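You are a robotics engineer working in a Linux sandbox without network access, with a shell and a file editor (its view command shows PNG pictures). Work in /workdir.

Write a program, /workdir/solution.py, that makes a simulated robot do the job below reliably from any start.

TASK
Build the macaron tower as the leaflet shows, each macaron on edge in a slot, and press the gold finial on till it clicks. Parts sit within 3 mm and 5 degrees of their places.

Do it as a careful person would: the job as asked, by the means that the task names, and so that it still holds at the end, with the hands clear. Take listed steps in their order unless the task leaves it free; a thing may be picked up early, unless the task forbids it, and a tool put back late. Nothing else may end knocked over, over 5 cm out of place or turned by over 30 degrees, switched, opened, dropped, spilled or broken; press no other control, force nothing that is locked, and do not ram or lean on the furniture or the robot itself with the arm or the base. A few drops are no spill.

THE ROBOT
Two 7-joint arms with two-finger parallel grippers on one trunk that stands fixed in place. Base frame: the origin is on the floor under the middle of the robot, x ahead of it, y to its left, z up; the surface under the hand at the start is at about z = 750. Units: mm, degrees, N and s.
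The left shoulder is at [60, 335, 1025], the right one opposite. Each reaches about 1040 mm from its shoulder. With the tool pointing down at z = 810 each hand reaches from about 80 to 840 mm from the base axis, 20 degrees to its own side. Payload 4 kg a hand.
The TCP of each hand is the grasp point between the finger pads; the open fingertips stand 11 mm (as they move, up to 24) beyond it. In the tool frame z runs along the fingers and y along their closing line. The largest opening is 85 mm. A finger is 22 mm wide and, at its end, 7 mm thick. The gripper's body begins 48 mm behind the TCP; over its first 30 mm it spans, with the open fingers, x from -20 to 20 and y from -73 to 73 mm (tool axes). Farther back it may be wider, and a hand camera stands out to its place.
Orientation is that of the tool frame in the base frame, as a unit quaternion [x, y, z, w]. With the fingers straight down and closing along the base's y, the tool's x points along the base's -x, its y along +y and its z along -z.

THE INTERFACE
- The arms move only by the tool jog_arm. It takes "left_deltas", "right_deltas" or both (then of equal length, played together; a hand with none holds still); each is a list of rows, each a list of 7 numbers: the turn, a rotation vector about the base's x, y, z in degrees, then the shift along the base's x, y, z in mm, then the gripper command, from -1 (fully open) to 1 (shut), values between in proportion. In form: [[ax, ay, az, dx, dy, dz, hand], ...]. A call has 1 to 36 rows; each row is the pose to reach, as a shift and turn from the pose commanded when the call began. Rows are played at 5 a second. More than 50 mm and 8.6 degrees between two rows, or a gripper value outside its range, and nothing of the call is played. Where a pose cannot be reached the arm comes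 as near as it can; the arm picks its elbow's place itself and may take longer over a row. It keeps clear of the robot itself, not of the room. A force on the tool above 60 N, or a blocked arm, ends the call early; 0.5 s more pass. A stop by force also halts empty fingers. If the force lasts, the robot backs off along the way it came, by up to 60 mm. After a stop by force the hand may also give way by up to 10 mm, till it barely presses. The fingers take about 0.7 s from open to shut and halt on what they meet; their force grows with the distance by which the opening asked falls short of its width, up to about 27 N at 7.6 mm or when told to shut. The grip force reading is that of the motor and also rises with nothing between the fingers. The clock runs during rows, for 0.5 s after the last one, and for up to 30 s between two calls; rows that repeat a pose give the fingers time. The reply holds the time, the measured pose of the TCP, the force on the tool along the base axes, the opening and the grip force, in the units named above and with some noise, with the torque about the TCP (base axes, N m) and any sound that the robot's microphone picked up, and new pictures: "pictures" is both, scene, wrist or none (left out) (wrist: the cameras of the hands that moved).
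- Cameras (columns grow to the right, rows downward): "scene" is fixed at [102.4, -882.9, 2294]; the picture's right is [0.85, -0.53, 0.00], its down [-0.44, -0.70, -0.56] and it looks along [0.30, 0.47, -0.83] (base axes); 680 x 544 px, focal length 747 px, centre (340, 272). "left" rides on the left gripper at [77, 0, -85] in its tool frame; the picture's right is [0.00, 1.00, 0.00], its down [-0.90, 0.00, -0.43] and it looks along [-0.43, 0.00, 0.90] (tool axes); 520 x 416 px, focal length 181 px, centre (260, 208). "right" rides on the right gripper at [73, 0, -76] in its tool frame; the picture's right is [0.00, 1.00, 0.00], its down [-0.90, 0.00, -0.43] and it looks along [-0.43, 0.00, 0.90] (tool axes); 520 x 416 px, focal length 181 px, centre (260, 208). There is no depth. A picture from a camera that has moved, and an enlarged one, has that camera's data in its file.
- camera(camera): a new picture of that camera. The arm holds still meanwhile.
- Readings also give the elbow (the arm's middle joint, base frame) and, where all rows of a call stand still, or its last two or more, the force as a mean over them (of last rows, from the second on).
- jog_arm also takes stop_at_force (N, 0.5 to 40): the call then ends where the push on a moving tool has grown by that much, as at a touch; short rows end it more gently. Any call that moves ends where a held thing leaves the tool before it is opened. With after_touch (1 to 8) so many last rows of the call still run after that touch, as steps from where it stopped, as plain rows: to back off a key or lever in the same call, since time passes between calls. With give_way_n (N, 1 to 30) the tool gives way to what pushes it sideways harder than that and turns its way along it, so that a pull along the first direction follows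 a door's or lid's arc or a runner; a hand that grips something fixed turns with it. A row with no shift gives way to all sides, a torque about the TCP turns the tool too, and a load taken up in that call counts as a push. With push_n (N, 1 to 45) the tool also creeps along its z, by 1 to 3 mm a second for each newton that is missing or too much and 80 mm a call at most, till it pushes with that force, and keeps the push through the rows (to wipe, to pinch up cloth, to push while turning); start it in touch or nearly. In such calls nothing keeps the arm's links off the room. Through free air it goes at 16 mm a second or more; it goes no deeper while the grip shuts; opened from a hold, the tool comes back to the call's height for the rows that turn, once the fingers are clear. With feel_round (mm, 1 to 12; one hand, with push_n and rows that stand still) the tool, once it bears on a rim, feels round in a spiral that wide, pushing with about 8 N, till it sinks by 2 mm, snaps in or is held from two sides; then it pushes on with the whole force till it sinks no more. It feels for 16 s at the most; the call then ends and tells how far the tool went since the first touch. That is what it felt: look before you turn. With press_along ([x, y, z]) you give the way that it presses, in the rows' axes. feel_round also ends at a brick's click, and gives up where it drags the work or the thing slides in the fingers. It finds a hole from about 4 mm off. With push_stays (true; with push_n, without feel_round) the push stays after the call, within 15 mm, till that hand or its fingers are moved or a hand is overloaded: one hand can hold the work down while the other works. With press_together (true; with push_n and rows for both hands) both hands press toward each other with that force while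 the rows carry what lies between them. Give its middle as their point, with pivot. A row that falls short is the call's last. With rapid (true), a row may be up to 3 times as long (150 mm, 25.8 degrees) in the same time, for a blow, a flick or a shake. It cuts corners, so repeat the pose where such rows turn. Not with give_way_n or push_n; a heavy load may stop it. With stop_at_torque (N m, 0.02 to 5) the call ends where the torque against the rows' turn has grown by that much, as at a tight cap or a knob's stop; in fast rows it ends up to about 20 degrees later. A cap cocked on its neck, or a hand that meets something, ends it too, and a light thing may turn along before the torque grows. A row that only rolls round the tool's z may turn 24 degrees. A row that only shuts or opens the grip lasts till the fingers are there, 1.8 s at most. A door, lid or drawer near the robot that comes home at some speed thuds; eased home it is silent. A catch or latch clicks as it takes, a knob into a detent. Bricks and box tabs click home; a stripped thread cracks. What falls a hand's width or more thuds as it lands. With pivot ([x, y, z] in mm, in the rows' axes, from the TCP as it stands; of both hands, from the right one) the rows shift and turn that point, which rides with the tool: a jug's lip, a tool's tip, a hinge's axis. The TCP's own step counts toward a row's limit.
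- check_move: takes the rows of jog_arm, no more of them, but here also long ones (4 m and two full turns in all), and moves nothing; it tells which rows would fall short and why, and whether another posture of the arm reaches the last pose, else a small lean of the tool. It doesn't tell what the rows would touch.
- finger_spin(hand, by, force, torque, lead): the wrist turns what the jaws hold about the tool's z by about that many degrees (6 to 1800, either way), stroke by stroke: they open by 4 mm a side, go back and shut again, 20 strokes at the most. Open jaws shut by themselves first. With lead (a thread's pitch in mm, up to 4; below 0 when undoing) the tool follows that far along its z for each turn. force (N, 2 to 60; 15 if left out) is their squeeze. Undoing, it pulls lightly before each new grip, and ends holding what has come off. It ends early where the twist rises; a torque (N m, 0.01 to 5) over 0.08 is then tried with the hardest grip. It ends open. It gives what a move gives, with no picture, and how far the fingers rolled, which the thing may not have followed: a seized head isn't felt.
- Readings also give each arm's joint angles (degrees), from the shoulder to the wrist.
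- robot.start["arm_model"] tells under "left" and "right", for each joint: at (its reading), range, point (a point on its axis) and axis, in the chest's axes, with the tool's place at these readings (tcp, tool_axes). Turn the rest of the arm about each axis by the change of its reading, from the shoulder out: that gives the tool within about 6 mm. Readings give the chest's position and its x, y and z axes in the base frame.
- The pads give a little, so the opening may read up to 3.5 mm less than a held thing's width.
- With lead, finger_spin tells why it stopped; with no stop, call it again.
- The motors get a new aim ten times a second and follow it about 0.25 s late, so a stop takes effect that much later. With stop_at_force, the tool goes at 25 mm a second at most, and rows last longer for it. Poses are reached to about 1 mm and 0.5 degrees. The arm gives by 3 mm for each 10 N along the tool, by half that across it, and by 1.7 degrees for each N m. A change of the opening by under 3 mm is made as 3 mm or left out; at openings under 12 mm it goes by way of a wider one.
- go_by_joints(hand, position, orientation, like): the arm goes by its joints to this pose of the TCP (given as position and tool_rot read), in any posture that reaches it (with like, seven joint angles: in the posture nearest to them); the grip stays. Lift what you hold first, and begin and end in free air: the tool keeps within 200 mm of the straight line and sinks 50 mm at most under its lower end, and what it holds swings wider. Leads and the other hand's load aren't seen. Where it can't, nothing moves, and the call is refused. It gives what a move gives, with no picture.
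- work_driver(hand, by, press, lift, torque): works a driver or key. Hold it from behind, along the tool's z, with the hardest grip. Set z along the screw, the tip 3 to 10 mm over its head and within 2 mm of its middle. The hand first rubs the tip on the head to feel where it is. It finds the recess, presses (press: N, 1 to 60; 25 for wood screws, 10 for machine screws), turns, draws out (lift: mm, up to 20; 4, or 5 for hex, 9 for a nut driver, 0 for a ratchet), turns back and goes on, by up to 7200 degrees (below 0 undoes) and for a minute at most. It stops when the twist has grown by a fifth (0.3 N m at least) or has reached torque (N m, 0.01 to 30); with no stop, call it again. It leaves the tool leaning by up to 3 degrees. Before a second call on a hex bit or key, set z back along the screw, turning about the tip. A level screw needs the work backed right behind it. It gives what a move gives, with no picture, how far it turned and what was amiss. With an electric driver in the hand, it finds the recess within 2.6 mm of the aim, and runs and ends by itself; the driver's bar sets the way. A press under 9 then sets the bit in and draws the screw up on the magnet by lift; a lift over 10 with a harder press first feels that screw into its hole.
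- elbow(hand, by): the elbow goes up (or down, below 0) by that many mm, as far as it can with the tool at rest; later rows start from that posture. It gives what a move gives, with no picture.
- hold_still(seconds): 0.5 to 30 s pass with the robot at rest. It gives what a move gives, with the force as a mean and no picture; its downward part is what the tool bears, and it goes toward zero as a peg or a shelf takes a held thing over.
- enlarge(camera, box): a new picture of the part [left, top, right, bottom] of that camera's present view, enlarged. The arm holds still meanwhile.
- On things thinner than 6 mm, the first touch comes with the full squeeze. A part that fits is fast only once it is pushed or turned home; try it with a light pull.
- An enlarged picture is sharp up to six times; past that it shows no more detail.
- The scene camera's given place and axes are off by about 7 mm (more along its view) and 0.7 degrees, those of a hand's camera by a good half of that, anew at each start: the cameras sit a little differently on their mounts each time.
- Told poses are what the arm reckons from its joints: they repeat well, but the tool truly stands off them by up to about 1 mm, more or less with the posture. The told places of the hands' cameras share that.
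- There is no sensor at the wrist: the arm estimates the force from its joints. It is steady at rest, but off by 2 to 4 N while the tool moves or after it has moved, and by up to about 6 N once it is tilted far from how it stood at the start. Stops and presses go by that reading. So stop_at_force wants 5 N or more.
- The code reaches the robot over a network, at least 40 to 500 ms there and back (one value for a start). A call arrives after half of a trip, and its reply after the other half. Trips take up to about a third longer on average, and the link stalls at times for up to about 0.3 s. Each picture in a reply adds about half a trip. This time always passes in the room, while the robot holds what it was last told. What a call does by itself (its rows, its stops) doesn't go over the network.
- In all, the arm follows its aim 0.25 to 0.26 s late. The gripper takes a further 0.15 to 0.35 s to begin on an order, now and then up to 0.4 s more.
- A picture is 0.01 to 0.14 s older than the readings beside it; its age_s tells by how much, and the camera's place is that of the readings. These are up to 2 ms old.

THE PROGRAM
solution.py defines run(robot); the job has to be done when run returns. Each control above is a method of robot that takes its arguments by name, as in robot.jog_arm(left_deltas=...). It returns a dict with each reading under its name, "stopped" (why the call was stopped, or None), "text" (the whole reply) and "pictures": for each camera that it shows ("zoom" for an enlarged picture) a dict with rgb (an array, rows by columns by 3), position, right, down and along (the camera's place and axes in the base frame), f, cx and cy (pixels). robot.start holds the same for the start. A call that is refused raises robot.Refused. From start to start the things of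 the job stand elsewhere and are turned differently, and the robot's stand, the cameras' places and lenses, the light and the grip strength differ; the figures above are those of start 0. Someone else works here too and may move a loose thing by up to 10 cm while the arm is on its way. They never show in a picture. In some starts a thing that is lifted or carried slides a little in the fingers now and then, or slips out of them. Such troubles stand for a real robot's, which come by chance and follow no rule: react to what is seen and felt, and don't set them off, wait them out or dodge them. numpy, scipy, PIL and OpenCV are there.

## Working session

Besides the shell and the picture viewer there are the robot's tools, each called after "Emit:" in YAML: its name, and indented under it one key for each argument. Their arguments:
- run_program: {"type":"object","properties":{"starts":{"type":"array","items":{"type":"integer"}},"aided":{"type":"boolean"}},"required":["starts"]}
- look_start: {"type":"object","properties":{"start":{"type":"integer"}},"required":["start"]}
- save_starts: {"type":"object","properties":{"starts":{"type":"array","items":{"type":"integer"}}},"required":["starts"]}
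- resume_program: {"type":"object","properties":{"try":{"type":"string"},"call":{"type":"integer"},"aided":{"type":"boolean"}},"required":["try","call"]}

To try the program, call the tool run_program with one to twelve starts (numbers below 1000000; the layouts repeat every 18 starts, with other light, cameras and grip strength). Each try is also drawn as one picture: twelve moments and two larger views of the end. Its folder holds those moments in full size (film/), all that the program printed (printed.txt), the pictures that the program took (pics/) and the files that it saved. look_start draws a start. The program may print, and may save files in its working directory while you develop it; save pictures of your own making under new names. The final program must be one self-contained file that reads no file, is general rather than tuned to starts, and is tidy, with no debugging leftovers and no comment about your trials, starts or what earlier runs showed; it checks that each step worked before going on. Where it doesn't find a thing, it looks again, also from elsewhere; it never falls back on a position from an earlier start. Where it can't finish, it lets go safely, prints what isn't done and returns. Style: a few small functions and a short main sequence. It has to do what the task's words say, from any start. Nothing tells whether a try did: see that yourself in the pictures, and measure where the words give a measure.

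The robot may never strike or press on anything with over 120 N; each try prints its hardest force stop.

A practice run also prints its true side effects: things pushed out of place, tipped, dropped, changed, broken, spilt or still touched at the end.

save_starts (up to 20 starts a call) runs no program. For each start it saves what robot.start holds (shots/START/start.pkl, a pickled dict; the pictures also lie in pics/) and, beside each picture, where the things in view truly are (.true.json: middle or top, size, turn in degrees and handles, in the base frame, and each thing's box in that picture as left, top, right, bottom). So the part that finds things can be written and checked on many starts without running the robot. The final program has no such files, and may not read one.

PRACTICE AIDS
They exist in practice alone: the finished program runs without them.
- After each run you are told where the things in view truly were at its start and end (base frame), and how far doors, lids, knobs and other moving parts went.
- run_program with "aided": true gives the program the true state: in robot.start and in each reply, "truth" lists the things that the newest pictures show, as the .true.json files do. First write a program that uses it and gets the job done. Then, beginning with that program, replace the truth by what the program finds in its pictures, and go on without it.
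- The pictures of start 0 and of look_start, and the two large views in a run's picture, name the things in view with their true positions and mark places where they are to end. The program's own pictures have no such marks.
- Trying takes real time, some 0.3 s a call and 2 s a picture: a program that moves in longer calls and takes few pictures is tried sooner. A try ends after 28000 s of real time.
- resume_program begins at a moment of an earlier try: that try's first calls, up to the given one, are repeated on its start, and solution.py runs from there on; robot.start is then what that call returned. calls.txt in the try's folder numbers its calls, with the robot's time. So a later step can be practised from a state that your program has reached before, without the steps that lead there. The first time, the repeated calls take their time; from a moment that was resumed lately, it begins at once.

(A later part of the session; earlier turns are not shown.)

```bash
cd /workdir && cat src/a_geometry.py src/b_parts.py src/d_arm.py
```

```text
"""Builds the macaron tower, guided by the hand cameras. Units: mm, degrees, N. Poses are 4 x 4 matrices."""
from dataclasses import dataclass, replace

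import cv2
import numpy as np
from scipy.ndimage import map_coordinates, maximum_filter
from scipy.optimize import linear_sum_assignment
from scipy.spatial.transform import Rotation

X, Y, Z = np.eye(3)
TABLE = 750.0
AREA = (330, 1010), (-660, 660)  # where on the table to look for parts


class Trouble(Exception):
    """A step did not come off."""


# ---------------------------------------------------------------- geometry

def unit(v):
    return v / (np.linalg.norm(v, axis=-1, keepdims=True) + 1e-9)


def dot(a, b):
    return np.sum(a * b, axis=-1)


def twist(a, b, axis):
    """The angle from a to b about the axis."""
    return np.degrees(np.arctan2(dot(np.cross(a, b), axis), dot(a, b)))


def frame(axes=np.eye(3), origin=np.zeros(3)):
    pose = np.zeros(np.broadcast_shapes(np.shape(axes)[:-2], np.shape(origin)[:-1]) + (4, 4))
    pose[..., :3, :3], pose[..., :3, 3], pose[..., 3, 3] = axes, origin, 1
    return pose


def shift(by):
    return frame(origin=by)


def turn(axis, degrees):
    return frame(Rotation.from_rotvec(np.multiply.outer(degrees, axis), degrees=True).as_matrix())


def nudged(pose, by):
    """The pose shifted by by[:3] and turned about its own origin by by[3:], both along the outer axes."""
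    return frame(Rotation.from_rotvec(by[3:], degrees=True).as_matrix() @ pose[:3, :3], pose[:3, 3] + by[:3])


def offset(start, end):
    """The nudge that takes one pose to the other."""
    return np.r_[end[:3, 3] - start[:3, 3], Rotation.from_matrix(end[:3, :3] @ start[:3, :3].T).as_rotvec(degrees=True)]


def apply(pose, points):
    return points @ pose[:3, :3].T + pose[:3, 3]


def circle(radius, height, count=48):
    angles = np.linspace(0, 2 * np.pi, count, endpoint=False)
    return np.c_[radius * np.cos(angles), radius * np.sin(angles), np.full(count, height)]


def solid(*profile):
    """Points on a convex body of revolution, from its (radius, height) profile."""
    return np.vstack([circle(radius, height) for radius, height in profile])


def box(xs, ys, zs, spacing=np.inf):
    """A grid of points that fills a box; by default its corners."""
    ticks = [np.linspace(a, b, 2 + int(abs(b - a) / spacing)) for a, b in (xs, ys, zs)]
    return np.stack(np.meshgrid(*ticks), -1).reshape(-1, 3)


inverse = np.linalg.inv


# ---------------------------------------------------------------- the parts

HUB, PEG, STOREY = 20, 13, 64  # over a plate's face: its hub, the peg on that, and the next plate
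SEAT, THICKNESS = 20, 26  # a macaron's radius and thickness
RACK, WALL = 10, 16  # the height of a rack's floor, and of a slot's side walls
SLOT_WALLS = [sides for way in (1, -1) for sides in [((-14, 14), (15 * way, 18.5 * way), (0, WALL)), ((18 * way, 21 * way), (-14, 14), (0, 12))]]


@dataclass(eq=False)
class Kind:
    name: str
    colour: str
    solids: list  # convex pieces about the part's z
    grip: float  # where on that axis the fingers take it
    width: float  # its diameter there
    stances: list  # ways to rest on the table, the handiest first: (tilt of its axis, height of its grip point)
    drop: float = 0  # how far it may fall into its place
    slots: tuple = ()  # plates only: what each slot holds, their distance from the middle, and the gold ring's radius
    slot_radius: float = 0
    ring: float = 0


@dataclass(eq=False)
class Part:
    kind: Kind
    pose: np.ndarray

    def bodies(self):
        return [apply(self.pose, body) for body in self.kind.solids]

    def grip_point(self):
        return apply(self.pose, self.kind.grip * Z)


def macaron(colour):
    shell = [(20.4, 3), (20.4, 5.5), (19.8, 8), (17.7, 10.5), (12, 12.7), (5, 13.5)]
    body = solid(*shell, *[(radius, -height) for radius, height in shell])
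    return Kind(f"{colour} macaron", colour, [body], 0, 2 * SEAT, [(90, SEAT), (0, THICKNESS / 2)], drop=4)


def plate(name, foot, slots, slot_radius, ring):
    """A plate's origin is the middle of its face, and its x points at a slot."""
    solids = [solid((ring + 1.5, -4), (ring + 1.5, 0)), solid((15, 0), (15, HUB)), solid((7.5, HUB), (7.5, HUB + PEG))]
    return Kind(name, "ring", solids, HUB + PEG, 15, [(0, foot + HUB + PEG)], slots=(None,) * slots, slot_radius=slot_radius, ring=ring)


PURPLE, TEAL, WHITE = MACARONS = [macaron(colour) for colour in ("purple", "teal", "white")]
BASE = plate("base", 14.2, 5, 70, 95.5)
LARGE = plate("large tier", 4.2, 4, 55, 79.5)
SMALL = plate("small tier", 4.2, 3, 40, 64.4)
COLUMN = Kind("column", "gold", [solid((12.4, 0), (12.4, 40)), solid((7.3, 40), (7.3, 51), (5.8, 53))],
              26, 26, [(0, 26), (90, 13)])
BALL = solid(*[(15.5 * np.cos(angle), 42.5 + 15.5 * np.sin(angle)) for angle in np.linspace(-1.5, 1.5, 15)])
FINIAL = Kind("finial", "gold", [solid((12.5, 0), (12.5, 18.5), (11.5, 19.5)), solid((7, 19.5), (6.5, 30)), BALL],
              42.5, 31, [(0, 42.5), (86, 15.5)])
LEAFLET = [BASE] + [PURPLE] * 5 + [COLUMN, LARGE] + [TEAL] * 4 + [COLUMN, SMALL] + [WHITE] * 3 + [FINIAL]


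def slot_frames(kind):
    return turn(Z, np.linspace(0, 360, len(kind.slots), endpoint=False)) @ shift(kind.slot_radius * X)


def resting(kind, stance, spot, heading):
    """The pose of a part at rest in this stance, with its grip point over a spot on the table."""
    tilt, height = stance
    return shift(np.r_[spot[:2], TABLE + height]) @ turn(Z, heading) @ turn(Y, tilt) @ shift(-kind.grip * Z)


def look_alikes(kind):
    """The turns after which a part looks the same."""
    spins = turn(Z, np.linspace(0, 360, len(kind.slots) or 72, endpoint=False))
    return np.r_[spins, spins @ turn(X, 180)] if kind in MACARONS else spins


def finger_tip(gap):
    """How far the fingertips stand beyond the TCP."""
    return 24 - 13 * max(0, (gap - 15) / 70) ** 2


def hand_boxes(gap, opened):
    """Boxes in the tool frame that the hand fills between two openings: six for the fingers, then body, camera and wrist."""
    tip, near, far = finger_tip(gap), gap / 2, opened / 2
    finger = [(11, far + 7.5, tip - 12, tip), (11.5, far + 14, tip - 38, tip - 12), (20, far + 34, -75, tip - 38)]
    boxes = [((-x, x), (side * near, side * y), (z0, z1)) for x, y, z0, z1 in finger for side in (1, -1)]
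    return boxes + [((-62, 45), (-60, 60), (-130, -62)), ((50, 108), (-25, 25), (-130, -68)), ((-52, 90), (-55, 55), (-200, -130))]


# ---------------------------------------------------------------- the arms

def pointing(position, heading, lean=0):
    """A tool pose that points down, then leans toward its camera, which lies toward the heading."""
    return shift(np.asarray(position, float)) @ turn(Z, heading) @ turn(Y, -np.asarray(lean)) @ turn(X, 180)


class Arm:
    def __init__(self, robot, side):
        self.robot, self.side = robot, side
        self.mirror = np.array([1, 1 if side == "left" else -1, 1])
        self.model, self.chest = robot.start["arm_model"][side], np.array(robot.start["chest position"])
        root, shoulder, _, elbow, _, wrist, _ = np.array(self.model["point"])
        self.shoulder = np.r_[root[:2], shoulder[2]] + self.chest
        self.links = np.linalg.norm([elbow - shoulder, wrist - elbow, self.model["tcp"] - wrist], axis=1)
        self.eye, self.grey = np.eye(4), None  # the camera's error on its mount, and the table's colour in it
        self.held = None  # a part, with its pose in the tool frame
        self.opening, self.clicked = 85, False
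        self.read(robot.start)

    def read(self, reply):
        self.pose = frame(Rotation.from_quat(reply[f"{self.side}_tool_rot"]).as_matrix(), reply[f"{self.side}_position"])
        self.gap, self.squeeze = reply[f"{self.side}_finger_gap"], reply[f"{self.side}_grip_force"]
        self.stopped = reply.get("stopped") or ""
        self.clicked |= any(sound in str(reply.get("heard")) for sound in ("click", "snap"))

    def wrist(self, poses):
        return poses[..., :3, 3] - self.links[2] * poses[..., :3, 2]

    def joints(self, poses):
        """The joint angles for these tool poses with the elbow straight up, away from the wall."""
        upper, fore, _ = self.links
        _, closing, tool = np.moveaxis(poses[..., :3, :3] * self.mirror[:, None] * self.mirror, -1, 0)
        span = (self.wrist(poses) - self.shoulder) * self.mirror
        reach, ahead = np.linalg.norm(span, axis=-1, keepdims=True), unit(span)
        cosine = np.clip((upper ** 2 + reach ** 2 - fore ** 2) / (2 * upper * reach), -.9999, .9999)
        hinge = unit(np.cross(Z, ahead))
        arm = cosine * ahead + np.sqrt(1 - cosine ** 2) * np.cross(ahead, hinge)
        forearm = unit(span - upper * arm)
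        knuckle = unit(np.cross(forearm, tool))
        return np.stack([twist(hinge, Y, Z), twist(Z, arm, hinge), 0 * reach[..., 0], twist(arm, forearm, hinge),
                         twist(hinge, knuckle, forearm), twist(forearm, tool, knuckle), twist(knuckle, -closing, tool)], -1)

    def pose_at(self, joints):
        pose = frame(np.transpose(self.model["tool_axes"]), self.model["tcp"])
        for point, axis, by in list(zip(self.model["point"], self.model["axis"], joints - self.model["at"]))[::-1]:
            pose = shift(point) @ turn(axis, by) @ shift(-np.array(point)) @ pose
        return shift(self.chest) @ pose

    def strain(self, poses):
        """How near these poses bring the arm to its limits: under 1 at ease, infinite beyond them."""
        used = abs(self.joints(poses) - [0, 45, 0, 80, 0, 64, 0]) / [70, 55, 1, 56, 140, 46, 160]
        inboard = self.wrist(poses) @ (Y * self.mirror) < (450 if self.side == "left" else 620)
        return np.where((used.max(-1) < 1) & inboard, np.sum(used ** 6, -1) + .1 * np.sum(used ** 2, -1), np.inf)

    def within_reach(self, pose):
        """The pose, drawn toward the shoulder if the arm would be stretched."""
        span = self.wrist(pose) - self.shoulder
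        excess = np.hypot(*span[:2]) - np.sqrt(max((sum(self.links[:2]) - 28) ** 2 - span[2] ** 2, 0))
        return shift(-max(excess, 0) * unit(span * [1, 1, 0])) @ pose

    def jog(self, pose, step=30, **options):
        """Goes straight to the pose; tells whether a touch that was asked for ended the move."""
        way = offset(self.pose, pose)
        count = int(min(34, 1 + max(np.linalg.norm(way[:3]) / step, np.linalg.norm(way[3:]) / 6)))
        rows = [[*way[3:] * share, *way[:3] * share, 1 - 2 * self.opening / 85] for share in [*np.arange(1, count + 1) / count, 1]]
        return self.order(self.robot.jog_arm, **{f"{self.side}_deltas": np.array(rows).tolist()}, **options)

    def order(self, control, **arguments):
        self.read(control(**arguments))
        if self.held and (self.squeeze < 1 or "left the tool" in self.stopped):
            name, self.held = self.held.kind.name, None
            raise Trouble(f"the {name} slipped out of the fingers")
        if self.stopped and "stop_at_force" not in arguments:
            raise Trouble(self.stopped)
        return bool(self.stopped)

    def rise(self, height):
        if self.pose[2, 3] < height - 3:
            self.jog(self.within_reach(shift((height - self.pose[2, 3]) * Z) @ self.pose))

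    def swing(self, pose, splits=2):
        """Goes to the pose by the joints; where that is refused, in shorter stages."""
        joints = self.joints(pose)
        try:
            self.order(self.robot.go_by_joints, hand=self.side, position=pose[:3, 3].tolist(), like=joints.tolist(),
                       orientation=Rotation.from_matrix(pose[:3, :3]).as_quat().tolist())
        except self.robot.Refused:
            if splits:
                self.swing(self.pose_at((self.joints(self.pose) + joints) / 2), splits - 1)
                self.swing(pose, splits - 1)
            else:
                self.jog(pose)

    def travel(self, pose, height):
        """Goes to the pose from above, crossing the table no lower than this height."""
        over = self.within_reach(shift(max(height - pose[2, 3], 0) * Z) @ pose)
        self.rise(height)
        self.swing(over)
        if np.linalg.norm(offset(self.pose, pose)) > 3:
            self.jog(pose)

    def stay(self, rows, **options):
        self.order(self.robot.jog_arm, **{f"{self.side}_deltas": [[0] * 6 + [1 - 2 * self.opening / 85]] * rows}, **options)

    def fingers(self, opening):
        self.opening = opening
        self.stay(3)

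    def grip(self, kind, width):
        """Shuts on a part, on a macaron only till it just holds; tells whether the part is between the fingers."""
        for short in (1.8, 4.8) if kind in MACARONS else (9,):
            self.fingers(width - short)
            if self.squeeze > 1.2 or self.gap > self.opening + 1:
                return abs(self.gap - width) < 4
        return False

    def view(self, picture, masked=True):
        hidden = [apply(self.pose, box(*sides)) for sides in hand_boxes(self.gap, self.gap)[:6]]
        hidden.append(apply(self.pose, box((-40, 24), (-45, 45), (-75, -45))))
        if self.held and masked:
            hidden += [apply(self.pose, body) for body in self.held.bodies()]
        return View(picture, self.eye, self.grey, hidden)

    def look(self):
        self.picture = self.robot.camera(camera=self.side)["pictures"][self.side]
        return self.view(self.picture)

    def look_at(self, part, masked=True):
        """An enlarged view of the place of a part; look() comes first."""
        wide, size = self.view(self.picture), np.array(self.picture["rgb"].shape[1::-1])
        pixels, margin = wide.project(np.vstack(part.bodies())), 20 * wide.focal / wide.depth(part.pose[:3, 3])
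        low, high = np.clip([pixels.min(0) - margin, pixels.max(0) + margin], 0, size)
        half = size / 2 * np.clip(max((high - low) / size), 1 / 6, .98)
        middle = np.clip((low + high) / 2, half, size - half)
        corners = [int(round(value)) for value in (*middle - half, *middle + half)]
        return self.view(self.robot.enlarge(camera=self.side, box=corners)["pictures"]["zoom"], masked)
```

```bash
cd /workdir && cat src/c_seeing.py src/e_plan.py
```

```text
# ---------------------------------------------------------------- seeing

# A fit's leeway along and about the axes: of the tool for a held part, else of the robot's base.
AT_REST, TUMBLED = (10, 10, .1, .1, .1, 15), (10, 10, 15, 20, 20, 20)
JUST_SET, IN_HAND = (2, 2, 1, 3, 3, 4), (3, .3, 3, 1, 8, 1)


def ramp(value, low, high):
    return np.clip((value - low) / (high - low), 0, 1)


# How much a pixel looks like each thing, from its brightness and its red-blue and green-magenta tints (the table: 1, 0, 0).
LOOKS = {
    "purple": lambda light, warm, green: ramp(-green, .08, .28) * ramp(-warm, -.1, .05),
    "teal": lambda light, warm, green: ramp(-warm, .1, .4) * ramp(green, .05, .15),
    "white": lambda light, warm, green: ramp(warm * light, .04, .085) * ramp(-warm, -.36, -.22) * ramp(-abs(green), -.09, -.05),
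    "gold": lambda light, warm, green: ramp(warm * np.sqrt(light), .1, .4) * ramp(green - .06 * warm, .015, .05),
    "wood": lambda light, warm, green: ramp(warm, .2, .4) * ramp(-abs(green - .03), -.11, -.05),
    "ring": lambda light, warm, green: ramp(warm, 0, .6),
    "wall": lambda light, warm, green: 4 * np.log(light),
}


class View:
    """A hand camera's picture. The mount's error and the table's colour are taken out; hidden bodies are masked."""

    def __init__(self, picture, eye, grey, hidden):
        axes = Rotation.from_matrix(np.c_[picture["right"], picture["down"], picture["along"]]).as_matrix()
        self.pose = frame(axes, picture["position"]) @ eye
        self.focal, self.centre = picture["f"], np.array([picture["cx"], picture["cy"]])
        self.rgb = cv2.GaussianBlur(np.float32(picture["rgb"]), (0, 0), 1) / grey
        self.maps = {"clear": np.ones(self.rgb.shape[:2], np.float32)}
        for body in hidden:
            cv2.fillConvexPoly(self.maps["clear"], cv2.convexHull(np.int32(self.project(body))), 0)

    def depth(self, points):
        return np.maximum((points - self.pose[:3, 3]) @ self.pose[:3, 2], 5)

    def project(self, points):
        return self.centre + self.focal * (points - self.pose[:3, 3]) @ self.pose[:3, :2] / self.depth(points)[..., None]

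    def sample(self, name, pixels):
        if name not in self.maps:
            red, green, blue = np.moveaxis(self.rgb, -1, 0)
            light = (red + green + blue) / 3 + .05
            self.maps[name] = LOOKS[name](light, (red - blue) / light, (green - (red + blue) / 2) / light)
        return map_coordinates(self.maps[name], [pixels[..., 1] - .5, pixels[..., 0] - .5], order=1)


def silhouette(view, kind, pose):
    """Points and tangents along a part's outline as this view sees it, in the part's frame."""
    shadows = [np.float32(view.project(apply(pose, body))) for body in kind.solids]
    hulls = [cv2.convexHull(shadow, returnPoints=False)[:, 0] for shadow in shadows]
    found = []
    for body, shadow, hull in zip(kind.solids, shadows, hulls):
        loop = np.r_[hull, hull[0]]
        run = np.r_[0, np.cumsum(np.linalg.norm(np.diff(shadow[loop], axis=0), axis=1))]
        stops = np.arange(0, run[-1], 2 * view.focal / view.depth(pose[:3, 3]))
        points, ahead = (np.stack([np.interp(stops + d, run, c) for c in body[loop].T], 1) for d in (0, .1))
        for point, next_point, pixel in zip(points, ahead, view.project(apply(pose, points))):
            if all(s is shadow or cv2.pointPolygonTest(s[h], tuple(pixel), True) < -3 for s, h in zip(shadows, hulls)):
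                found.append((point, unit(next_point - point)))
    return np.array(found).reshape(-1, 2, 3).transpose(1, 0, 2)


def lines(view, kind, pose):
    """What shows where a part is: (look, pattern across the line, its half width, points, tangents) for each line."""
    if kind.slots:
        ring = circle(kind.ring, 0, 160)
        found = [("ring", "ridge", 2.6, ring, unit(np.cross(Z, ring)))]
        crests = np.vstack([np.linspace((-9, y, WALL), (9, y, WALL), 6) for y in (-16.3, 16.3)])
        filling = np.array([(-7, 0, 38.7), (0, 0, 40), (7, 0, 38.7)])
        for slot, held in zip(slot_frames(kind), kind.slots):
            *sign, points = (held.colour, "groove", 4, filling) if held else ("wall", "ridge", 1.6, crests)
            found.append((*sign, apply(slot, points), np.tile(slot[:3, 0], (len(points), 1))))
        return found
    found = [(kind.colour, "edge", .8, *silhouette(view, kind, pose))]
    if kind in MACARONS:
        filling = circle(20, 0, 72)
        facing = dot(unit(filling), unit(apply(inverse(pose), view.pose[:3, 3]) - filling)) > .35
        found.append((kind.colour, "groove", 4, filling[facing], unit(np.cross(Z, filling[facing]))))
    return found


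def match(view, kind, pose, reach):
    """Searches across the part's lines. Gives their points, the pixels found, the normals (mm a pixel) and the hits."""
    found, steps = [], np.linspace(-reach, reach, 41)
    for look, pattern, half, points, tangents in lines(view, kind, pose):
        pixels = view.project(apply(pose, points))
        normals = unit(view.project(apply(pose, points + tangents)) - pixels) @ [[0, -1], [1, 0]]
        scale = view.focal / view.depth(apply(pose, points))[:, None]
        def across(name, by):
            return view.sample(name, pixels[:, None] + ((steps + by) * scale)[..., None] * normals[:, None])
        before, middle, after = across(look, -half), across(look, 0), across(look, half)
        response = {"edge": before - after, "ridge": middle - np.maximum(before, after),
                    "groove": np.minimum(before, after) - middle}[pattern]
        best = np.argmax(response * (1 - .4 * (steps / reach) ** 2), 1)
        peak = response[np.arange(len(best)), best]
        weight = np.maximum(response - .5 * peak[:, None], 1e-9) * (abs(steps - steps[best, None]) < half + .3)
        pixels = pixels + (weight @ steps / weight.sum(1))[:, None] * scale * normals
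        seen = across("clear", 0)[:, 10:31].min(1) > .5
        found.append([column[seen] for column in (points, pixels, normals / scale, peak > .12)])
    return [np.concatenate(column) for column in zip(*found)]


def misses(view, pose, matched):
    """How far the lines' points lie off what was found, in mm."""
    points, pixels, normals, hits = matched
    return dot(view.project(apply(pose, points)) - pixels, normals)[hits]


def solve(errors, guess, spreads, tolerance):
    """A robust Gauss-Newton step on parameters that are expected within these spreads of zero."""
    error = errors(guess)
    slopes = np.stack([(errors(guess + .01 * e) - error) / .01 for e in np.eye(len(guess))], 1)
    prior, step = 1 / np.square(spreads), np.zeros(len(guess))
    for _ in range(8):
        weighted = slopes.T / (1 + ((error + slopes @ step) / tolerance) ** 2)
        step = -np.linalg.solve(weighted @ slopes + np.diag(prior), weighted @ error + prior * guess)
    return guess + step


def fit(view, kind, pose, spreads, axes=np.eye(4)):
    """Fits a part near this pose; spreads is its leeway along and about the axes. Gives the pose and the share that agrees."""
    def posed(by):
        return axes @ nudged(inverse(axes) @ pose @ shift(kind.grip * Z), by) @ shift(-kind.grip * Z)
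    by = np.zeros(6)
    for reach in (9, 7, 5, 3, 2, 2):
        matched = match(view, kind, posed(by), reach)
        by = solve(lambda b: misses(view, posed(b), matched), by, spreads, reach / 5)
    return posed(by), np.sum(abs(misses(view, posed(by), matched)) < .8) / max(len(matched[0]), 30)


def from_above(view, look, height, cell=2):
    """A look as a map of the level plane at this height, with the places of its cells."""
    places = np.stack(np.meshgrid(*[np.arange(*span, cell) for span in AREA], [height], indexing="ij"), -1)[:, :, 0]
    pixels = view.project(places)
    return np.float32(view.sample(look, pixels) * view.sample("clear", pixels)), places


def blobs(view, colour):
    """Places where something of this colour and about a macaron's size may be, the likeliest first."""
    chart, places = from_above(view, colour, TABLE + 28)
    chart = cv2.GaussianBlur(chart, (0, 0), 4.5) - cv2.GaussianBlur(chart, (0, 0), 14)
    peaks = (chart == maximum_filter(chart, 17)) & (chart > .2)
    return places[peaks][np.argsort(-chart[peaks])]


def find_racks(view):
    """The outlines of the wooden racks, or of as much of them as is in view."""
    chart, places = from_above(view, "wood", TABLE + RACK)
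    contours, _ = cv2.findContours(np.uint8(chart > .5), cv2.RETR_EXTERNAL, cv2.CHAIN_APPROX_SIMPLE)
    hulls = [cv2.convexHull(contour)[:, 0] for contour in contours]
    return [places[hull[:, 1], hull[:, 0]] for hull in hulls if cv2.contourArea(hull) > 1200]


def stands_out(view, part):
    """Whether the part is in full view and its colour ends at its outline."""
    outline = view.project(apply(part.pose, silhouette(view, part.kind, part.pose)[0]))
    inside, outside = (view.sample(part.kind.colour, outline + by * (outline - outline.mean(0))) for by in (-.4, .3))
    return view.sample("clear", outline).mean() > .9 and np.mean(inside - outside) > .4


def likeliest_ring(view, kind, height):
    chart, places = from_above(view, "ring", height)
    ridges = np.minimum(cv2.morphologyEx(chart, cv2.MORPH_TOPHAT, np.ones((5, 5))), .15)
    radii = 2 * np.hypot(*np.mgrid[-56:57, -56:57])
    pattern = np.exp(-((radii - kind.ring) / 3) ** 2) - .5 * np.exp(-((abs(radii - kind.ring) - 8) / 3) ** 2)
    votes = cv2.filter2D(ridges, -1, np.float32(pattern), borderType=cv2.BORDER_CONSTANT)
    return places[np.unravel_index(votes.argmax(), votes.shape)]


def best_fit(view, guesses, spreads):
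    """Fits each guessed part and gives the one that agrees best, with its share."""
    fits = [(guess.kind, *fit(view, guess.kind, guess.pose, spreads)) for guess in guesses]
    kind, pose, share = max(fits, key=lambda found: found[2])
    return Part(kind, pose), share


def locate(view, guesses, leeway=AT_REST):
    """The best fit of a part at rest; or, where that is poor, of one that lies aslant or on top of something."""
    part, share = best_fit(view, guesses, leeway)
    if share < .6:
        tumbled, better = best_fit(view, guesses, TUMBLED)
        if better > max(share + .15, .6) and TABLE + 8 < tumbled.grip_point()[2] < TABLE + 220:
            return tumbled, better
    return part, share


# ---------------------------------------------------------------- planning

SLACK, DEEPEST = 14, 10  # how much wider than a part the fingers open, and how far at most they reach past its grip point


class Relief:
    """The height of everything on the table, to the millimetre. The wall and the leaflet lie beyond the outermost parts."""
    CORNER = np.array([100, -900])

    def __init__(self, parts, racks):
        self.heights = np.full((1200, 1800), TABLE, np.float32)
        bodies = [body for part in parts for body in part.bodies()]
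        far, left = self.cells(np.maximum(np.vstack(bodies).max(0) + 20, [920, 515, 0]))
        for part in parts:
            for slot in slot_frames(part.kind):
                bodies += [apply(part.pose @ slot, box(*sides)) for sides in SLOT_WALLS]
        bodies += [outline + (WALL + 2) * Z for outline in racks]
        for body in sorted(bodies, key=lambda points: points[:, 2].max()):
            cv2.fillConvexPoly(self.heights, cv2.convexHull(self.cells(body)[:, ::-1].copy()), float(body[:, 2].max()))
        self.heights = maximum_filter(self.heights, 5)
        self.heights[far:], self.heights[:, left:] = 2000, 2000

    def cells(self, points):
        return np.int32(np.clip(np.rint(points[..., :2] - self.CORNER), 0, np.array(self.heights.shape) - 1))

    def headroom(self, poses, width):
        """How far the hand, opening from this width, could sink from each pose before it touches something."""
        boxes = zip(hand_boxes(width + 9, width + SLACK), [4, 4, 8, 8, 16, 16, 22, 18, 36])
        hand = np.vstack([box(*sides, spacing) for sides, spacing in boxes])
        points = hand @ np.swapaxes(poses[..., :3, :3], -1, -2) + poses[..., None, :3, 3]
        return np.min(points[..., 2] - self.heights[tuple(np.moveaxis(self.cells(points), -1, 0))], -1)

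    def free_spot(self, radius):
        """The clear spot nearest to where both hands work with ease."""
        spots = box((400, 700), (-420, 420), (TABLE, TABLE), 10)
        room = cv2.distanceTransform(np.uint8(self.heights < TABLE + 1), cv2.DIST_L2, 3)[tuple(self.cells(spots).T)]
        return spots[np.argmin(np.linalg.norm(spots[:, :2] - [450, 0], axis=1) + 20 * np.maximum(radius - room, 0))]


@dataclass
class Plan:
    cost: float
    arm: Arm = None
    part: Part = None
    grasp: np.ndarray = None  # the tool in the part's frame
    width: float = 0
    seat: int = 0


def seen_end_on(kind, ways):
    """Whether, at these tool poses in its frame, the camera looks too nearly along a gold part to tell its tilt."""
    return (kind.colour == "gold") & (abs(ways[..., 2, :3] @ unit(np.array([-77, 0, 100]))) > .9)


def grasps(part):
    """Ways to take a part, the better sort first: tool poses in its frame, fingertips at its grip point, and the width."""
    kind, spins = part.kind, turn(Z, np.arange(0, 360, 5))
    sorts = [(np.r_[spins @ turn(X, 90), spins @ turn(X, -90)], THICKNESS)] if kind in MACARONS else []
    for turns, width in sorts + [((spins[::2, None] @ turn(Y, np.arange(0, 360, 5))).reshape(-1, 4, 4), kind.width)]:
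        rise = (part.pose @ turns)[:, 2]
        usable = (abs(rise[:, 1]) < abs(rise[:, 1]).min() + .06) & (abs(rise[:, 1]) < .6) & (rise[:, 2] < -.45)
        yield shift(kind.grip * Z) @ turns[usable] @ shift(-finger_tip(width) * Z), width


def effort(arm, tools):
    """The strain of working at these poses and of backing away from them, plus a dislike for leaning."""
    lean = np.degrees(np.arccos(np.clip(-tools[..., 2, 2], -1, 1)))
    steepest = np.where(tools[..., 2, 3] > TABLE + 90, 42, 65)  # a hand that leans far judges the tower's pegs badly
    return arm.strain(tools) + .3 * arm.strain(shift(60 * Z) @ tools) + np.where(lean < steepest, (lean / 65) ** 2, np.inf)


def depth_left(relief, tools, width):
    """How much farther along its axis the open hand could go."""
    return (relief.headroom(tools, width) - 1.5) / np.maximum(-tools[..., 2, 2], .5)


def plan_move(arm, part, goals, relief):
    """The best grasp with which this arm can take the part and put it into one of the goal poses."""
    least = -2 if part.kind in MACARONS else 3.5
    for rank, (ways, width) in enumerate(grasps(part)):
        costs = effort(arm, part.pose @ ways) + rank + 2 * seen_end_on(part.kind, ways)
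        ways, costs = ways[np.isfinite(costs)], costs[np.isfinite(costs)]
        depths = np.minimum(depth_left(relief, part.pose @ ways, width), DEEPEST)
        ways, costs, depths = ways[depths > least], costs[depths > least], depths[depths > least]
        costs = costs[:, None] + effort(arm, goals @ ways[:, None]) + .15 * (DEEPEST - depths[:, None])
        order = np.argsort(costs, axis=None)[:min(np.isfinite(costs).sum(), 3000)]
        for first in range(0, len(order), 250):
            way, goal = np.unravel_index(order[first:first + 250], costs.shape)
            depth = np.minimum(depths[way], depth_left(relief, shift(part.kind.drop * Z) @ goals[goal] @ ways[way], width))
            total = np.where(depth > least, costs[way, goal] + .15 * (depths[way] - depth), np.inf)
            best = total.argmin()
            if np.isfinite(total[best]):
                return Plan(total[best], arm, part, ways[way[best]] @ shift(depth[best] * Z), width)
    return Plan(np.inf)


def plan_delivery(arm, goals, relief):
    """The index of the goal pose that this arm best gives the part it holds, or None."""
    tools = goals @ inverse(arm.held.pose)
    costs = effort(arm, tools)
    shortfall = np.maximum(-relief.headroom(tools, arm.gap), 0)
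    costs = np.where(shortfall < arm.held.kind.drop + 2, costs + .5 * shortfall, np.inf)
    return costs.argmin() if np.isfinite(costs.min()) else None
```

```bash
cd /workdir && cat src/f_job.py; cat dev/hooks.py
```

```text
# ---------------------------------------------------------------- finding the parts

LOOKOUTS = [[(540, 100, -90), (540, 370, -90)], [(600, -20, 0), (640, 330, 0), (430, 200, -140)]]  # x, y outward, heading
CALIBRATION = [(-100, 15, 12, (45, 0, 160)), (100, 15, 12, (45, 0, 160)), (0, 30, 0, (20, 0, 160)),
               (0, 5, 0, (45, 90, 190)), (0, 5, 0, (45, -90, 190)), (0, 5, 0, (35, 0, 95))]  # heading, tilt, lean, base in the tool frame


class Job:
    """What is known of the table."""

    def __init__(self, robot):
        self.arms = [Arm(robot, "left"), Arm(robot, "right")]
        self.refusal = robot.Refused
        self.tower, self.loose, self.racks = [], [], []

    def top_plate(self):
        return [part for part in self.tower if part.kind.slots][-1]

    def relief(self):
        return Relief(self.tower + self.loose, self.racks)

    def safe_height(self):
        return max([TABLE + 70] + [part.bodies()[-1][:, 2].max() for part in self.tower]) + 115

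    def missing(self, kind):
        known = self.tower + self.loose + [arm.held for arm in self.arms if arm.held]
        return LEAFLET.count(kind) - sum(part.kind is kind for part in known)

    def park(self, arm):
        pose = pointing(arm.mirror * [370, 370, TABLE + 330], 0)
        if np.linalg.norm(offset(arm.pose, pose)) > 10:
            arm.travel(pose, self.safe_height())

    def go(self, arm, pose):
        self.park(next(other for other in self.arms if other is not arm))
        arm.travel(arm.within_reach(pose), self.safe_height())


def find_plate(arm, wide, kind, height, leeway=1, headings=None):
    spot = likeliest_ring(wide, kind, height)
    guesses = [Part(kind, shift(spot) @ turn(Z, heading)) for heading in headings or range(0, 360 // len(kind.slots), 10)]
    part, share = locate(arm.look_at(guesses[0]), guesses, (10, 10, leeway, .1, .1, 15))
    return part if share > .55 else None


def identify(job, arm, wide, colour, point):
    """The part that shows as a blob of this colour at this point, or None."""
    camera, guesses = wide.pose[:3, 3], []
    in_rack = any(cv2.pointPolygonTest(np.float32(outline[:, :2]), tuple(point[:2]), True) > -15 for outline in job.racks)
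    for kind in {kind for kind in LEAFLET if kind.colour == colour}:
        for tilt, height in kind.stances:
            height += RACK * in_rack * (kind in MACARONS)
            spot = camera + (point - camera) * (TABLE + height - camera[2]) / (point[2] - camera[2])
            for heading in range(0, 180 if kind in MACARONS else 360, 45) if tilt else [0]:
                guesses.append(Part(kind, resting(kind, (tilt, height), spot, heading)))
    view = arm.look_at(guesses[0])
    part, share = locate(view, guesses)
    return part if share > .5 and stands_out(view, part) else None


def take_stock(job, arm):
    """Adds what the arm's camera shows to the loose parts."""
    def known():
        return np.array([part.grip_point() for part in job.tower + job.loose])
    wide = arm.look()
    job.racks += find_racks(wide)
    for kind in (LARGE, SMALL):
        part = job.missing(kind) and find_plate(arm, wide, kind, TABLE + kind.stances[0][1] - kind.grip)
        if part:
            job.loose.append(part)
    for colour in ("purple", "teal", "white", "gold"):
        for point in blobs(wide, colour)[:10]:
            apart = np.linalg.norm(wide.project(known()) - wide.project(point), axis=1) * wide.depth(known()) / wide.focal
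            if apart.min() > 20 and any(job.missing(kind) for kind in LEAFLET if kind.colour == colour):
                part = identify(job, arm, wide, colour, point)
                if part and job.missing(part.kind) and np.linalg.norm(known() - part.grip_point(), axis=1).min() > 22:
                    job.loose.append(part)


def survey(job):
    """Finds the tower and the loose parts afresh, from further lookouts if the first ones don't show them all."""
    job.loose, job.racks = [], []
    middle = job.top_plate().pose[:3, 3]
    arm = job.arms[int(middle[1] < 0)]
    job.go(arm, pointing([*middle[:2], middle[2] + 220], 0))
    check_tower(job, arm)
    for lookouts in LOOKOUTS:
        for arm in job.arms:
            for x, y, heading in lookouts:
                if lookouts is LOOKOUTS[0] or any(job.missing(kind) for kind in LEAFLET):
                    job.go(arm, pointing(arm.mirror * [x, y, TABLE + 320], heading * arm.mirror[1]))
                    take_stock(job, arm)


def find_base(job, arm):
    """Takes the table's colour as grey, then finds the base, with its x at the slot that faces the robot."""
    for x, y, heading in sum(LOOKOUTS, []):
        job.go(arm, pointing(arm.mirror * [x, y - 60, TABLE + 320], heading * arm.mirror[1]))
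        arm.grey = np.ones(3, np.float32)
        wide = arm.look()
        pixels = wide.project(box((400, 850), (-400, 400), (TABLE, TABLE), 10))
        columns, rows = np.int32(pixels[wide.sample("clear", pixels) > .5]).T
        arm.grey = np.median(wide.rgb[rows, columns], 0)
        base = find_plate(arm, arm.view(arm.picture), BASE, TABLE + BASE.stances[0][1] - BASE.grip, 20)
        if base:
            return Part(BASE, min(base.pose @ look_alikes(BASE), key=lambda pose: pose[0, 0]))
    raise Trouble("the base is not to be seen")


def calibrate(job, arm):
    """Works out how the camera sits on the hand by looking at the base from several sides. Gives the base."""
    base, sights = find_base(job, arm), []
    middle = resting(BASE, BASE.stances[0], base.pose[:3, 3], 0)[:3, 3]
    bearing = twist(X, (middle - arm.shoulder) * [1, 1, 0], Z)
    for heading, tilt, lean, seen_at in CALIBRATION:
        attitude = turn(Z, bearing) @ turn(Y, -tilt) @ pointing([0, 0, 0], heading * arm.mirror[1], lean)
        job.go(arm, shift(middle) @ attitude @ shift(-np.array(seen_at)))
        found = find_plate(arm, arm.look(), BASE, middle[2], 20)
        if not found or np.linalg.norm(found.pose[:2, 3] - base.pose[:2, 3]) > 30:
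            raise Trouble("the base is no longer where it was")
        view = arm.look_at(found)
        matched = match(view, BASE, found.pose, 2)
        sights.append((view, view.pose, shift(middle) @ turn(Z, twist(X, found.pose[:3, 0], Z)), [column[matched[0][:, 2] == 0] for column in matched]))

    def errors(by):
        for view, mount, _, _ in sights:
            view.pose = mount @ nudged(np.eye(4), by[:6])
        return np.concatenate([misses(view, shift(by[6:]) @ pose, matched) for view, _, pose, matched in sights])
    by = np.zeros(9)
    for tolerance in (10, 3, 1):
        by = solve(errors, by, (20, 20, 20, 3, 3, 3, 30, 30, .01), tolerance)
    arm.eye = arm.eye @ nudged(np.eye(4), by[:6])
    arm.look()
    pose = frame(base.pose[:3, :3], middle + by[6:])
    return Part(BASE, fit(arm.look_at(Part(BASE, pose)), BASE, pose, (1, 1, .1, .1, .1, 5))[0])


def check_grip(arm):
    """Measures how the held part sits in the fingers."""
    kind, pose = arm.held.kind, arm.pose @ arm.held.pose
    if not seen_end_on(kind, inverse(arm.held.pose)):
        arm.look()
        found, share = fit(arm.look_at(Part(kind, pose), masked=False), kind, pose, IN_HAND, arm.pose)
        slide = offset(pose @ shift(kind.grip * Z), found @ shift(kind.grip * Z))
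        if share > .4 and np.linalg.norm(slide) > (3 if kind is COLUMN else 0):
            arm.held.pose = inverse(arm.pose) @ found


def check_tower(job, arm):
    """Measures the top plate anew and lets the rest of the tower follow it; tells whether it was where expected."""
    top, wide = job.top_plate(), arm.look()
    seats = (top.pose @ slot_frames(top.kind) @ shift(SEAT * Z))[:, :3, 3]
    laden = replace(top.kind, slots=[next((part.kind for part in job.tower if np.linalg.norm(part.pose[:3, 3] - seat) < 9), None)
                                     for seat in seats])
    pose, share = fit(arm.look_at(top), laden, top.pose, (3, 3, .3, .1, .1, 2))
    if share < .42:
        heading = twist(X, top.pose[:3, 0], Z)
        found = find_plate(arm, wide, laden, top.pose[2, 3], headings=[heading + by for by in range(-32, 33, 8)])
        if not found:
            raise Trouble("the tower is not where it was")
        pose = found.pose
    moved, slid = pose @ inverse(top.pose), shift((pose - top.pose)[:3, 3])
    for level, part in enumerate(job.tower):
        part.pose = (moved if share < .42 or level >= job.tower.index(top) else slid) @ part.pose
    return share >= .42


# ---------------------------------------------------------------- moving the parts

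ASIDES = np.r_[[[0, 0, 0]], circle(2, 0, 4)]  # where to try when a part does not go in


def seats_for(job, kind):
    """Where parts of this kind belong, in the frame of the top plate. The tiers' first slots line up with the base's."""
    top = job.top_plate()
    if kind in MACARONS:
        return list(slot_frames(top.kind) @ shift(SEAT * Z) @ turn(X, 90))
    if kind.slots:
        return [shift(STOREY * Z) @ turn(Z, twist(top.pose[:3, 0], job.tower[0].pose[:3, 0], Z))]
    return [shift(HUB * Z)]


def table_poses(job, kind, stance):
    """Poses at a free spot from which a part is easily taken again."""
    spot = job.relief().free_spot(70 + kind.ring / 2)
    return np.vstack([resting(kind, stance, spot, heading) @ look_alikes(kind)[::1 if kind.slots else 2] for heading in range(120, 241, 20)])


def choose(job, kind, seats):
    """Shares the parts out among the seats and plans the easiest move; failing that, a move to a better spot."""
    relief, parts = job.relief(), [part for part in job.loose if part.kind is kind]
    def best(part, goals):
        return min((plan_move(arm, part, goals, relief) for arm in job.arms), key=lambda plan: plan.cost)
    plans = [[best(part, job.top_plate().pose @ seat @ look_alikes(kind)) for seat in seats] for part in parts]
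    costs = np.reshape([[min(plan.cost, 1e3) for plan in row] for row in plans], (len(parts), len(seats)))
    costs[[np.linalg.norm((part.pose - job.tower[0].pose)[:2, 3]) < BASE.ring for part in parts]] -= 1e4  # in the way
    for row, seat in sorted(zip(*linear_sum_assignment(costs)), key=lambda pair: costs[pair]):
        if np.isfinite(plans[row][seat].cost):
            plans[row][seat].seat = seat
            return plans[row][seat]
    for stance in kind.stances[:2]:
        for part in parts:
            plan = best(part, table_poses(job, kind, stance))
            if np.isfinite(plan.cost):
                return plan
    raise Trouble(f"no {kind.name} is in sight and within reach")


def lower(arm, tool):
    """Feels its way down to a tool pose; gives how far above it the hand was stopped."""
    if not arm.jog(shift(17 * Z) @ tool, stop_at_force=9):
        arm.jog(tool, step=2, stop_at_force=8)
    return arm.pose[2, 3] - tool[2, 3]


def pick(job, plan):
    arm, kind = plan.arm, plan.part.kind
    job.go(arm, shift(20 * Z) @ plan.part.pose @ plan.grasp @ shift((-110 if kind.slots else -55) * Z))
    arm.fingers(plan.width + SLACK)
    arm.look()
    part, share = locate(arm.look_at(plan.part), [plan.part])
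    if share < .5:
        raise Trouble(f"the {kind.name} is not where it was")
    tool = part.pose @ plan.grasp
    arm.jog(shift(40 * Z) @ tool)
    if lower(arm, tool) > 2.5:
        raise Trouble(f"the fingers met something on the way to the {kind.name}")
    if not arm.grip(kind, plan.width):
        arm.fingers(plan.width + SLACK)
        raise Trouble(f"the fingers missed the {kind.name}")
    job.loose.remove(plan.part)
    arm.held = Part(kind, inverse(arm.pose) @ part.pose)
    arm.jog(shift(45 * Z) @ arm.pose, step=12)
    check_grip(arm)


def let_go(arm):
    arm.held = None
    arm.fingers(arm.gap + SLACK - 2)
    arm.jog(shift(45 * Z) @ arm.pose, step=12)


def put_on_table(job, arm):
    kind, relief = arm.held.kind, job.relief()
    for stance in kind.stances[:2]:
        goals = table_poses(job, kind, stance)
        index = plan_delivery(arm, goals, relief)
        if index is not None:
            job.go(arm, shift(60 * Z) @ goals[index] @ inverse(arm.held.pose))
            check_grip(arm)
            lower(arm, goals[index] @ inverse(arm.held.pose))
            let_go(arm)
            job.loose.append(Part(kind, goals[index]))
            return
    raise Trouble(f"there is no way to put the {kind.name} down")


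def tower_outlook(job, tool, kind):
    """A pose, turned like this one, from which the camera sees the top plate past a held part."""
    pose = frame(tool[:3, :3], job.top_plate().pose[:3, 3]) @ shift([-125, 0, -180] if kind.slots else [-45, 0, -150])
    return shift(max(tool[2, 3] + 50 - pose[2, 3], 0) * Z) @ pose


def press_home(job):
    """Presses the finial down with the shut fingertips until it clicks."""
    top = job.tower[-1].grip_point() + FINIAL.width / 2 * Z
    tools = [pointing(top, heading, lean) @ shift([min(lean, 9), 0, -finger_tip(0)])
             for heading in range(-90, 91, 15) for lean in (0, 10, 20, 30, 40)]
    arm, tool = min(((arm, tool) for arm in job.arms for tool in tools), key=lambda pair: effort(*pair))
    job.go(arm, shift(35 * Z) @ tool)
    arm.fingers(0)
    if abs(lower(arm, shift(-8 * Z) @ tool) - 9) > 6:
        raise Trouble("the finial is not where it was")
    for force in (18, 26, 34, 42):
        if not any(arm.clicked for arm in job.arms):
            arm.stay(8, push_n=force, press_along=[0, 0, -1])
    arm.jog(shift(45 * Z) @ arm.pose)
    if not any(arm.clicked for arm in job.arms):
        raise Trouble("the finial did not click")


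def check_placed(job, arm, kind, seat):
    """Makes sure that a part sits in its seat, and adds it to the tower."""
    goal = job.top_plate().pose @ seat
    arm.look()
    pose, share = fit(arm.look_at(Part(kind, goal)), kind, goal, JUST_SET)
    if share < .4 or np.linalg.norm((pose - goal)[:3, 3]) > 5 or dot(pose[:3, 2], goal[:3, 2]) < np.cos(np.radians(6)):
        raise Trouble(f"the {kind.name} is not in its place")
    job.tower.append(Part(kind, goal @ turn(Z, twist(goal[:3, 0], pose[:3, 0], Z) if kind.slots else 0)))


def put_on_tower(job, arm, seat):
    """Sets the held part into a seat; tells whether the arm could do so the way it holds the part."""
    kind = arm.held.kind
    index = plan_delivery(arm, job.top_plate().pose @ seat @ look_alikes(kind), job.relief())
    if index is None:
        return False
    def tool():
        return job.top_plate().pose @ seat @ look_alikes(kind)[index] @ inverse(arm.held.pose)
    job.go(arm, tower_outlook(job, tool(), kind))
    if not check_tower(job, arm):
        return put_on_tower(job, arm, seat)
    check_grip(arm)
    arm.jog(arm.within_reach(shift((50 if kind in MACARONS else 28) * Z) @ tool()))
    for aside in ASIDES:
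        arm.jog(shift(28 * Z) @ tool())
        check_grip(arm)
        spare = np.clip(1.5 - job.relief().headroom(tool(), arm.gap), 1, kind.drop + 2) if kind.drop else -.5
        if lower(arm, shift(aside + spare * Z) @ tool()) < (8 if kind is FINIAL else 3):
            outlook = tower_outlook(job, arm.pose, PURPLE)
            let_go(arm)
            arm.jog(arm.within_reach(shift(30 * Z) @ outlook))
            check_placed(job, arm, kind, seat)
            return True
        arm.jog(shift(20 * Z) @ arm.pose)
    return False


def add_part(job, kind, seats):
    """Fills one of the seats with a part of this kind, if need be by way of the table and a new grip."""
    for _ in range(3):
        plan = choose(job, kind, seats)
        pick(job, plan)
        if put_on_tower(job, plan.arm, seats[plan.seat]):
            del seats[plan.seat]
            return
        put_on_table(job, plan.arm)
    raise Trouble(f"the {kind.name} does not go in")


def empty_hands(job):
    for arm in job.arms:
        if arm.held:
            put_on_table(job, arm)


def persist(job, step, *arguments):
    """Does a step. After a mishap it puts down what it holds, looks at everything again and starts the step over."""
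    for attempt in range(7):
        try:
            if attempt and step in (add_part, press_home):
                empty_hands(job)
                survey(job)
            return step(job, *arguments)
        except (Trouble, job.refusal) as trouble:
            print(f"Trying again: {trouble}.")
            reason = trouble
    raise Trouble(reason)


def run(robot):
    job, seats = Job(robot), []
    try:
        for arm in job.arms:
            job.tower = [persist(job, calibrate, arm)]
        persist(job, survey)
        for kind in LEAFLET[1:]:
            seats = seats or seats_for(job, kind)
            persist(job, add_part, kind, seats)
        persist(job, press_home)
        print("The tower is built.")
    except Trouble as trouble:
        left = [f"set the {kind.name}" for kind in LEAFLET[len(job.tower):]] + ["press the finial home"]
        print(f"Stopped: {trouble}. Not done: {', '.join(left)}.")
    try:
        persist(job, empty_hands)
        for arm in job.arms:
            persist(job, Job.park, arm)
    except Trouble as trouble:
        print(f"The hands are not clear: {trouble}.")




# ======== practice hooks ========
import sys as _sys, time as _time, pickle as _pickle, traceback as _tb, os as _os
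np.set_printoptions(suppress=True,precision=1,linewidth=220)
_S={'n':0,'t':0,'truth':[],'robot':None,'fits':[],'pic':None}
def _log(*a):
    with open('log.txt','a') as f: print(f"{_S['t']:.0f}s #{_S['n']}",*a,file=f)
def _true(kind,p):
    T=[t for t in _S['truth'] if kind.name in t['name']]
    return min(T,key=lambda t:np.linalg.norm(np.array(t['centre'])-p)) if T else None
def _mid(kind,pose):
    z={'base':9.4,'large tier':14.4,'small tier':14.4,'column':26.5,'finial':29}.get(kind.name,0); return apply(pose,z*Z)
def _cmp(kind,pose):
    p=_mid(kind,pose); t=_true(kind,p); ax=pose[:3,2]
    s=f"{kind.name} {p} tilt {np.degrees(np.arccos(min(1,ax[2]))):.1f} az {np.degrees(np.arctan2(ax[1],ax[0])):.0f}"+(f" yaw {np.degrees(np.arctan2(pose[1,0],pose[0,0])):.1f}" if kind.slots else '')
    if t:
        s+=f" | err {p-t['centre']} tyaw {t['yaw']} ttilt {t['tilt']}"
        if kind.slots: m=360/len(kind.slots); s+=f" dyaw {(np.degrees(np.arctan2(pose[1,0],pose[0,0]))-t['yaw']+90+m/2)%m-m/2:.1f}"
    return s
class _Robot:
    def __init__(s,r): s._r=r; s.start=r.start; s.Refused=r.Refused
    def __getattr__(s,name):
        def call(**k):
            _S['n']+=1
            try: r=getattr(s._r,name)(**k)
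            except s.Refused as e: _log('REFUSED',name,e,{a:np.round(b) for a,b in k.items() if a in('position','like')}); raise
            _S['t']=r.get('t',_S['t'])
            if name in('camera','enlarge'):
                if name=='camera': _S['truth']=list(r.get('truth',[]))
                else: _S['truth']=_S['truth']+list(r.get('truth',[]))
            else:
                side=k.get('hand') or ('left' if 'left_deltas' in k else 'right')
                extra={a:v for a,v in r.items() if not a.startswith(('left','right','chest')) and a not in('t','text','truth','pictures','stopped')}
                _log('   ',name[:3],side[0],np.array(r[side+'_position']),'F',r[side+'_wrist_force'],'gap',r[side+'_finger_gap'],r[side+'_grip_force'],'q',np.round(r[side+'_joint angles']).astype(int),'elb',int(r[side+'_elbow'][1]),k.get('stop_at_force',''),r['stopped'] or '',extra or '',[l for l in r['text'].split('\n') if any(w in l for w in('click','thud','sound','crack'))] or '')
            return r
        return call
_view=Arm.view
def _view2(self,picture,masked=True):
    v=_view(self,picture,masked); v.src=dict(picture={k:x for k,x in picture.items() if k!='rgb'},eye=self.eye,grey=self.grey,tool=self.pose,gap=self.gap,side=self.side,n=_S['n'],held=self.held and (self.held.kind.name,self.held.pose),masked=masked); return v
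Arm.view=_view2
_look=Arm.look
def _look2(self):
    v=_look(self); _S['fits'].append(dict(who='wide',caller=_sys._getframe(1).f_code.co_name,truth=list(_S['truth']),**v.src)); return v
Arm.look=_look2
_fit=fit
def fit(view,kind,pose,spreads,axes=np.eye(4)):
    out=_fit(view,kind,pose,spreads,axes); who=_sys._getframe(1).f_code.co_name
    if who not in('best_fit','<listcomp>'):
        d=offset(inverse(axes)@pose@shift(kind.grip*Z),inverse(axes)@out[0]@shift(kind.grip*Z))
        _log('FIT',who,f'{out[1]:.2f}',len(match(view,kind,out[0],2)[0]),'d',d,_cmp(kind,out[0]))
        _S['fits'].append(dict(who=who,kind=kind.name,guess=pose,pose=out[0],share=out[1],spreads=spreads,axes=axes,true=_true(kind,_mid(kind,out[0])),**view.src))
    return out
_best_fit=best_fit
def best_fit(view,guesses,spreads):
    part,share=_best_fit(view,guesses,spreads); _log('SEE',f'{share:.2f}',len(match(view,part.kind,part.pose,2)[0]),_cmp(part.kind,part.pose))
    _S['fits'].append(dict(who='see',kind=part.kind.name,guess=guesses[0].pose,pose=part.pose,share=share,spreads=spreads,axes=np.eye(4),true=_true(part.kind,_mid(part.kind,part.pose)),**view.src)); return part,share
def _wrap(name,show):
    f=globals()[name]
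    def g(*a,**k):
        t=_time.process_time(); r=f(*a,**k); _log(name.upper(),show(r,*a),f'cpu {_time.process_time()-t:.1f}'); return r
    globals()[name]=g
def _tool(T): return f"lean {np.degrees(np.arccos(-T[2,2])):.0f} camz {T[2,0]:.2f} head {np.degrees(np.arctan2(T[1,0],T[0,0])):.0f}"
_wrap('choose',lambda p,job,kind,seats:f"{kind.name} {p.arm.side} cost {p.cost:.2f} seat {p.seat} at {p.part.grip_point()} {_tool(p.part.pose@p.grasp)} width {p.width} depth {finger_tip(p.width)-(inverse(p.grasp)@np.r_[0,0,kind.grip,1])[2]:.1f}")
_wrap('plan_delivery',lambda i,arm,goals,relief:None if i is None else _tool(goals[i]@inverse(arm.held.pose)))
_wrap('calibrate',lambda b,job,arm:f"{offset(np.eye(4),arm.eye)} {_cmp(BASE,b.pose)}")
_wrap('survey',lambda r,job:f"missing {[k.name for k in set(LEAFLET) if job.missing(k)]}")
_wrap('lower',lambda r,arm,tool:f"short {r:.1f} off {offset(tool,arm.pose)}")
_init=Trouble.__init__
def _tinit(self,*a): _log('TROUBLE',*a); _init(self,*a)
Trouble.__init__=_tinit
_run=run
def run(robot):
    r=_Robot(robot)
    try: _run(r)
    except Exception: _log(_tb.format_exc()); _b.print('CRASH',_tb.format_exc()[-120:])
    finally: _pickle.dump(_S['fits'],open('fits.pkl','wb'))
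import builtins as _b
def print(*a,**k):
    if 'file' in k: return _b.print(*a,**k)
    _log('PRINT',*a)
    if not str(a[0]).startswith('Trying'): _b.print(str(a[0])[:50])
```

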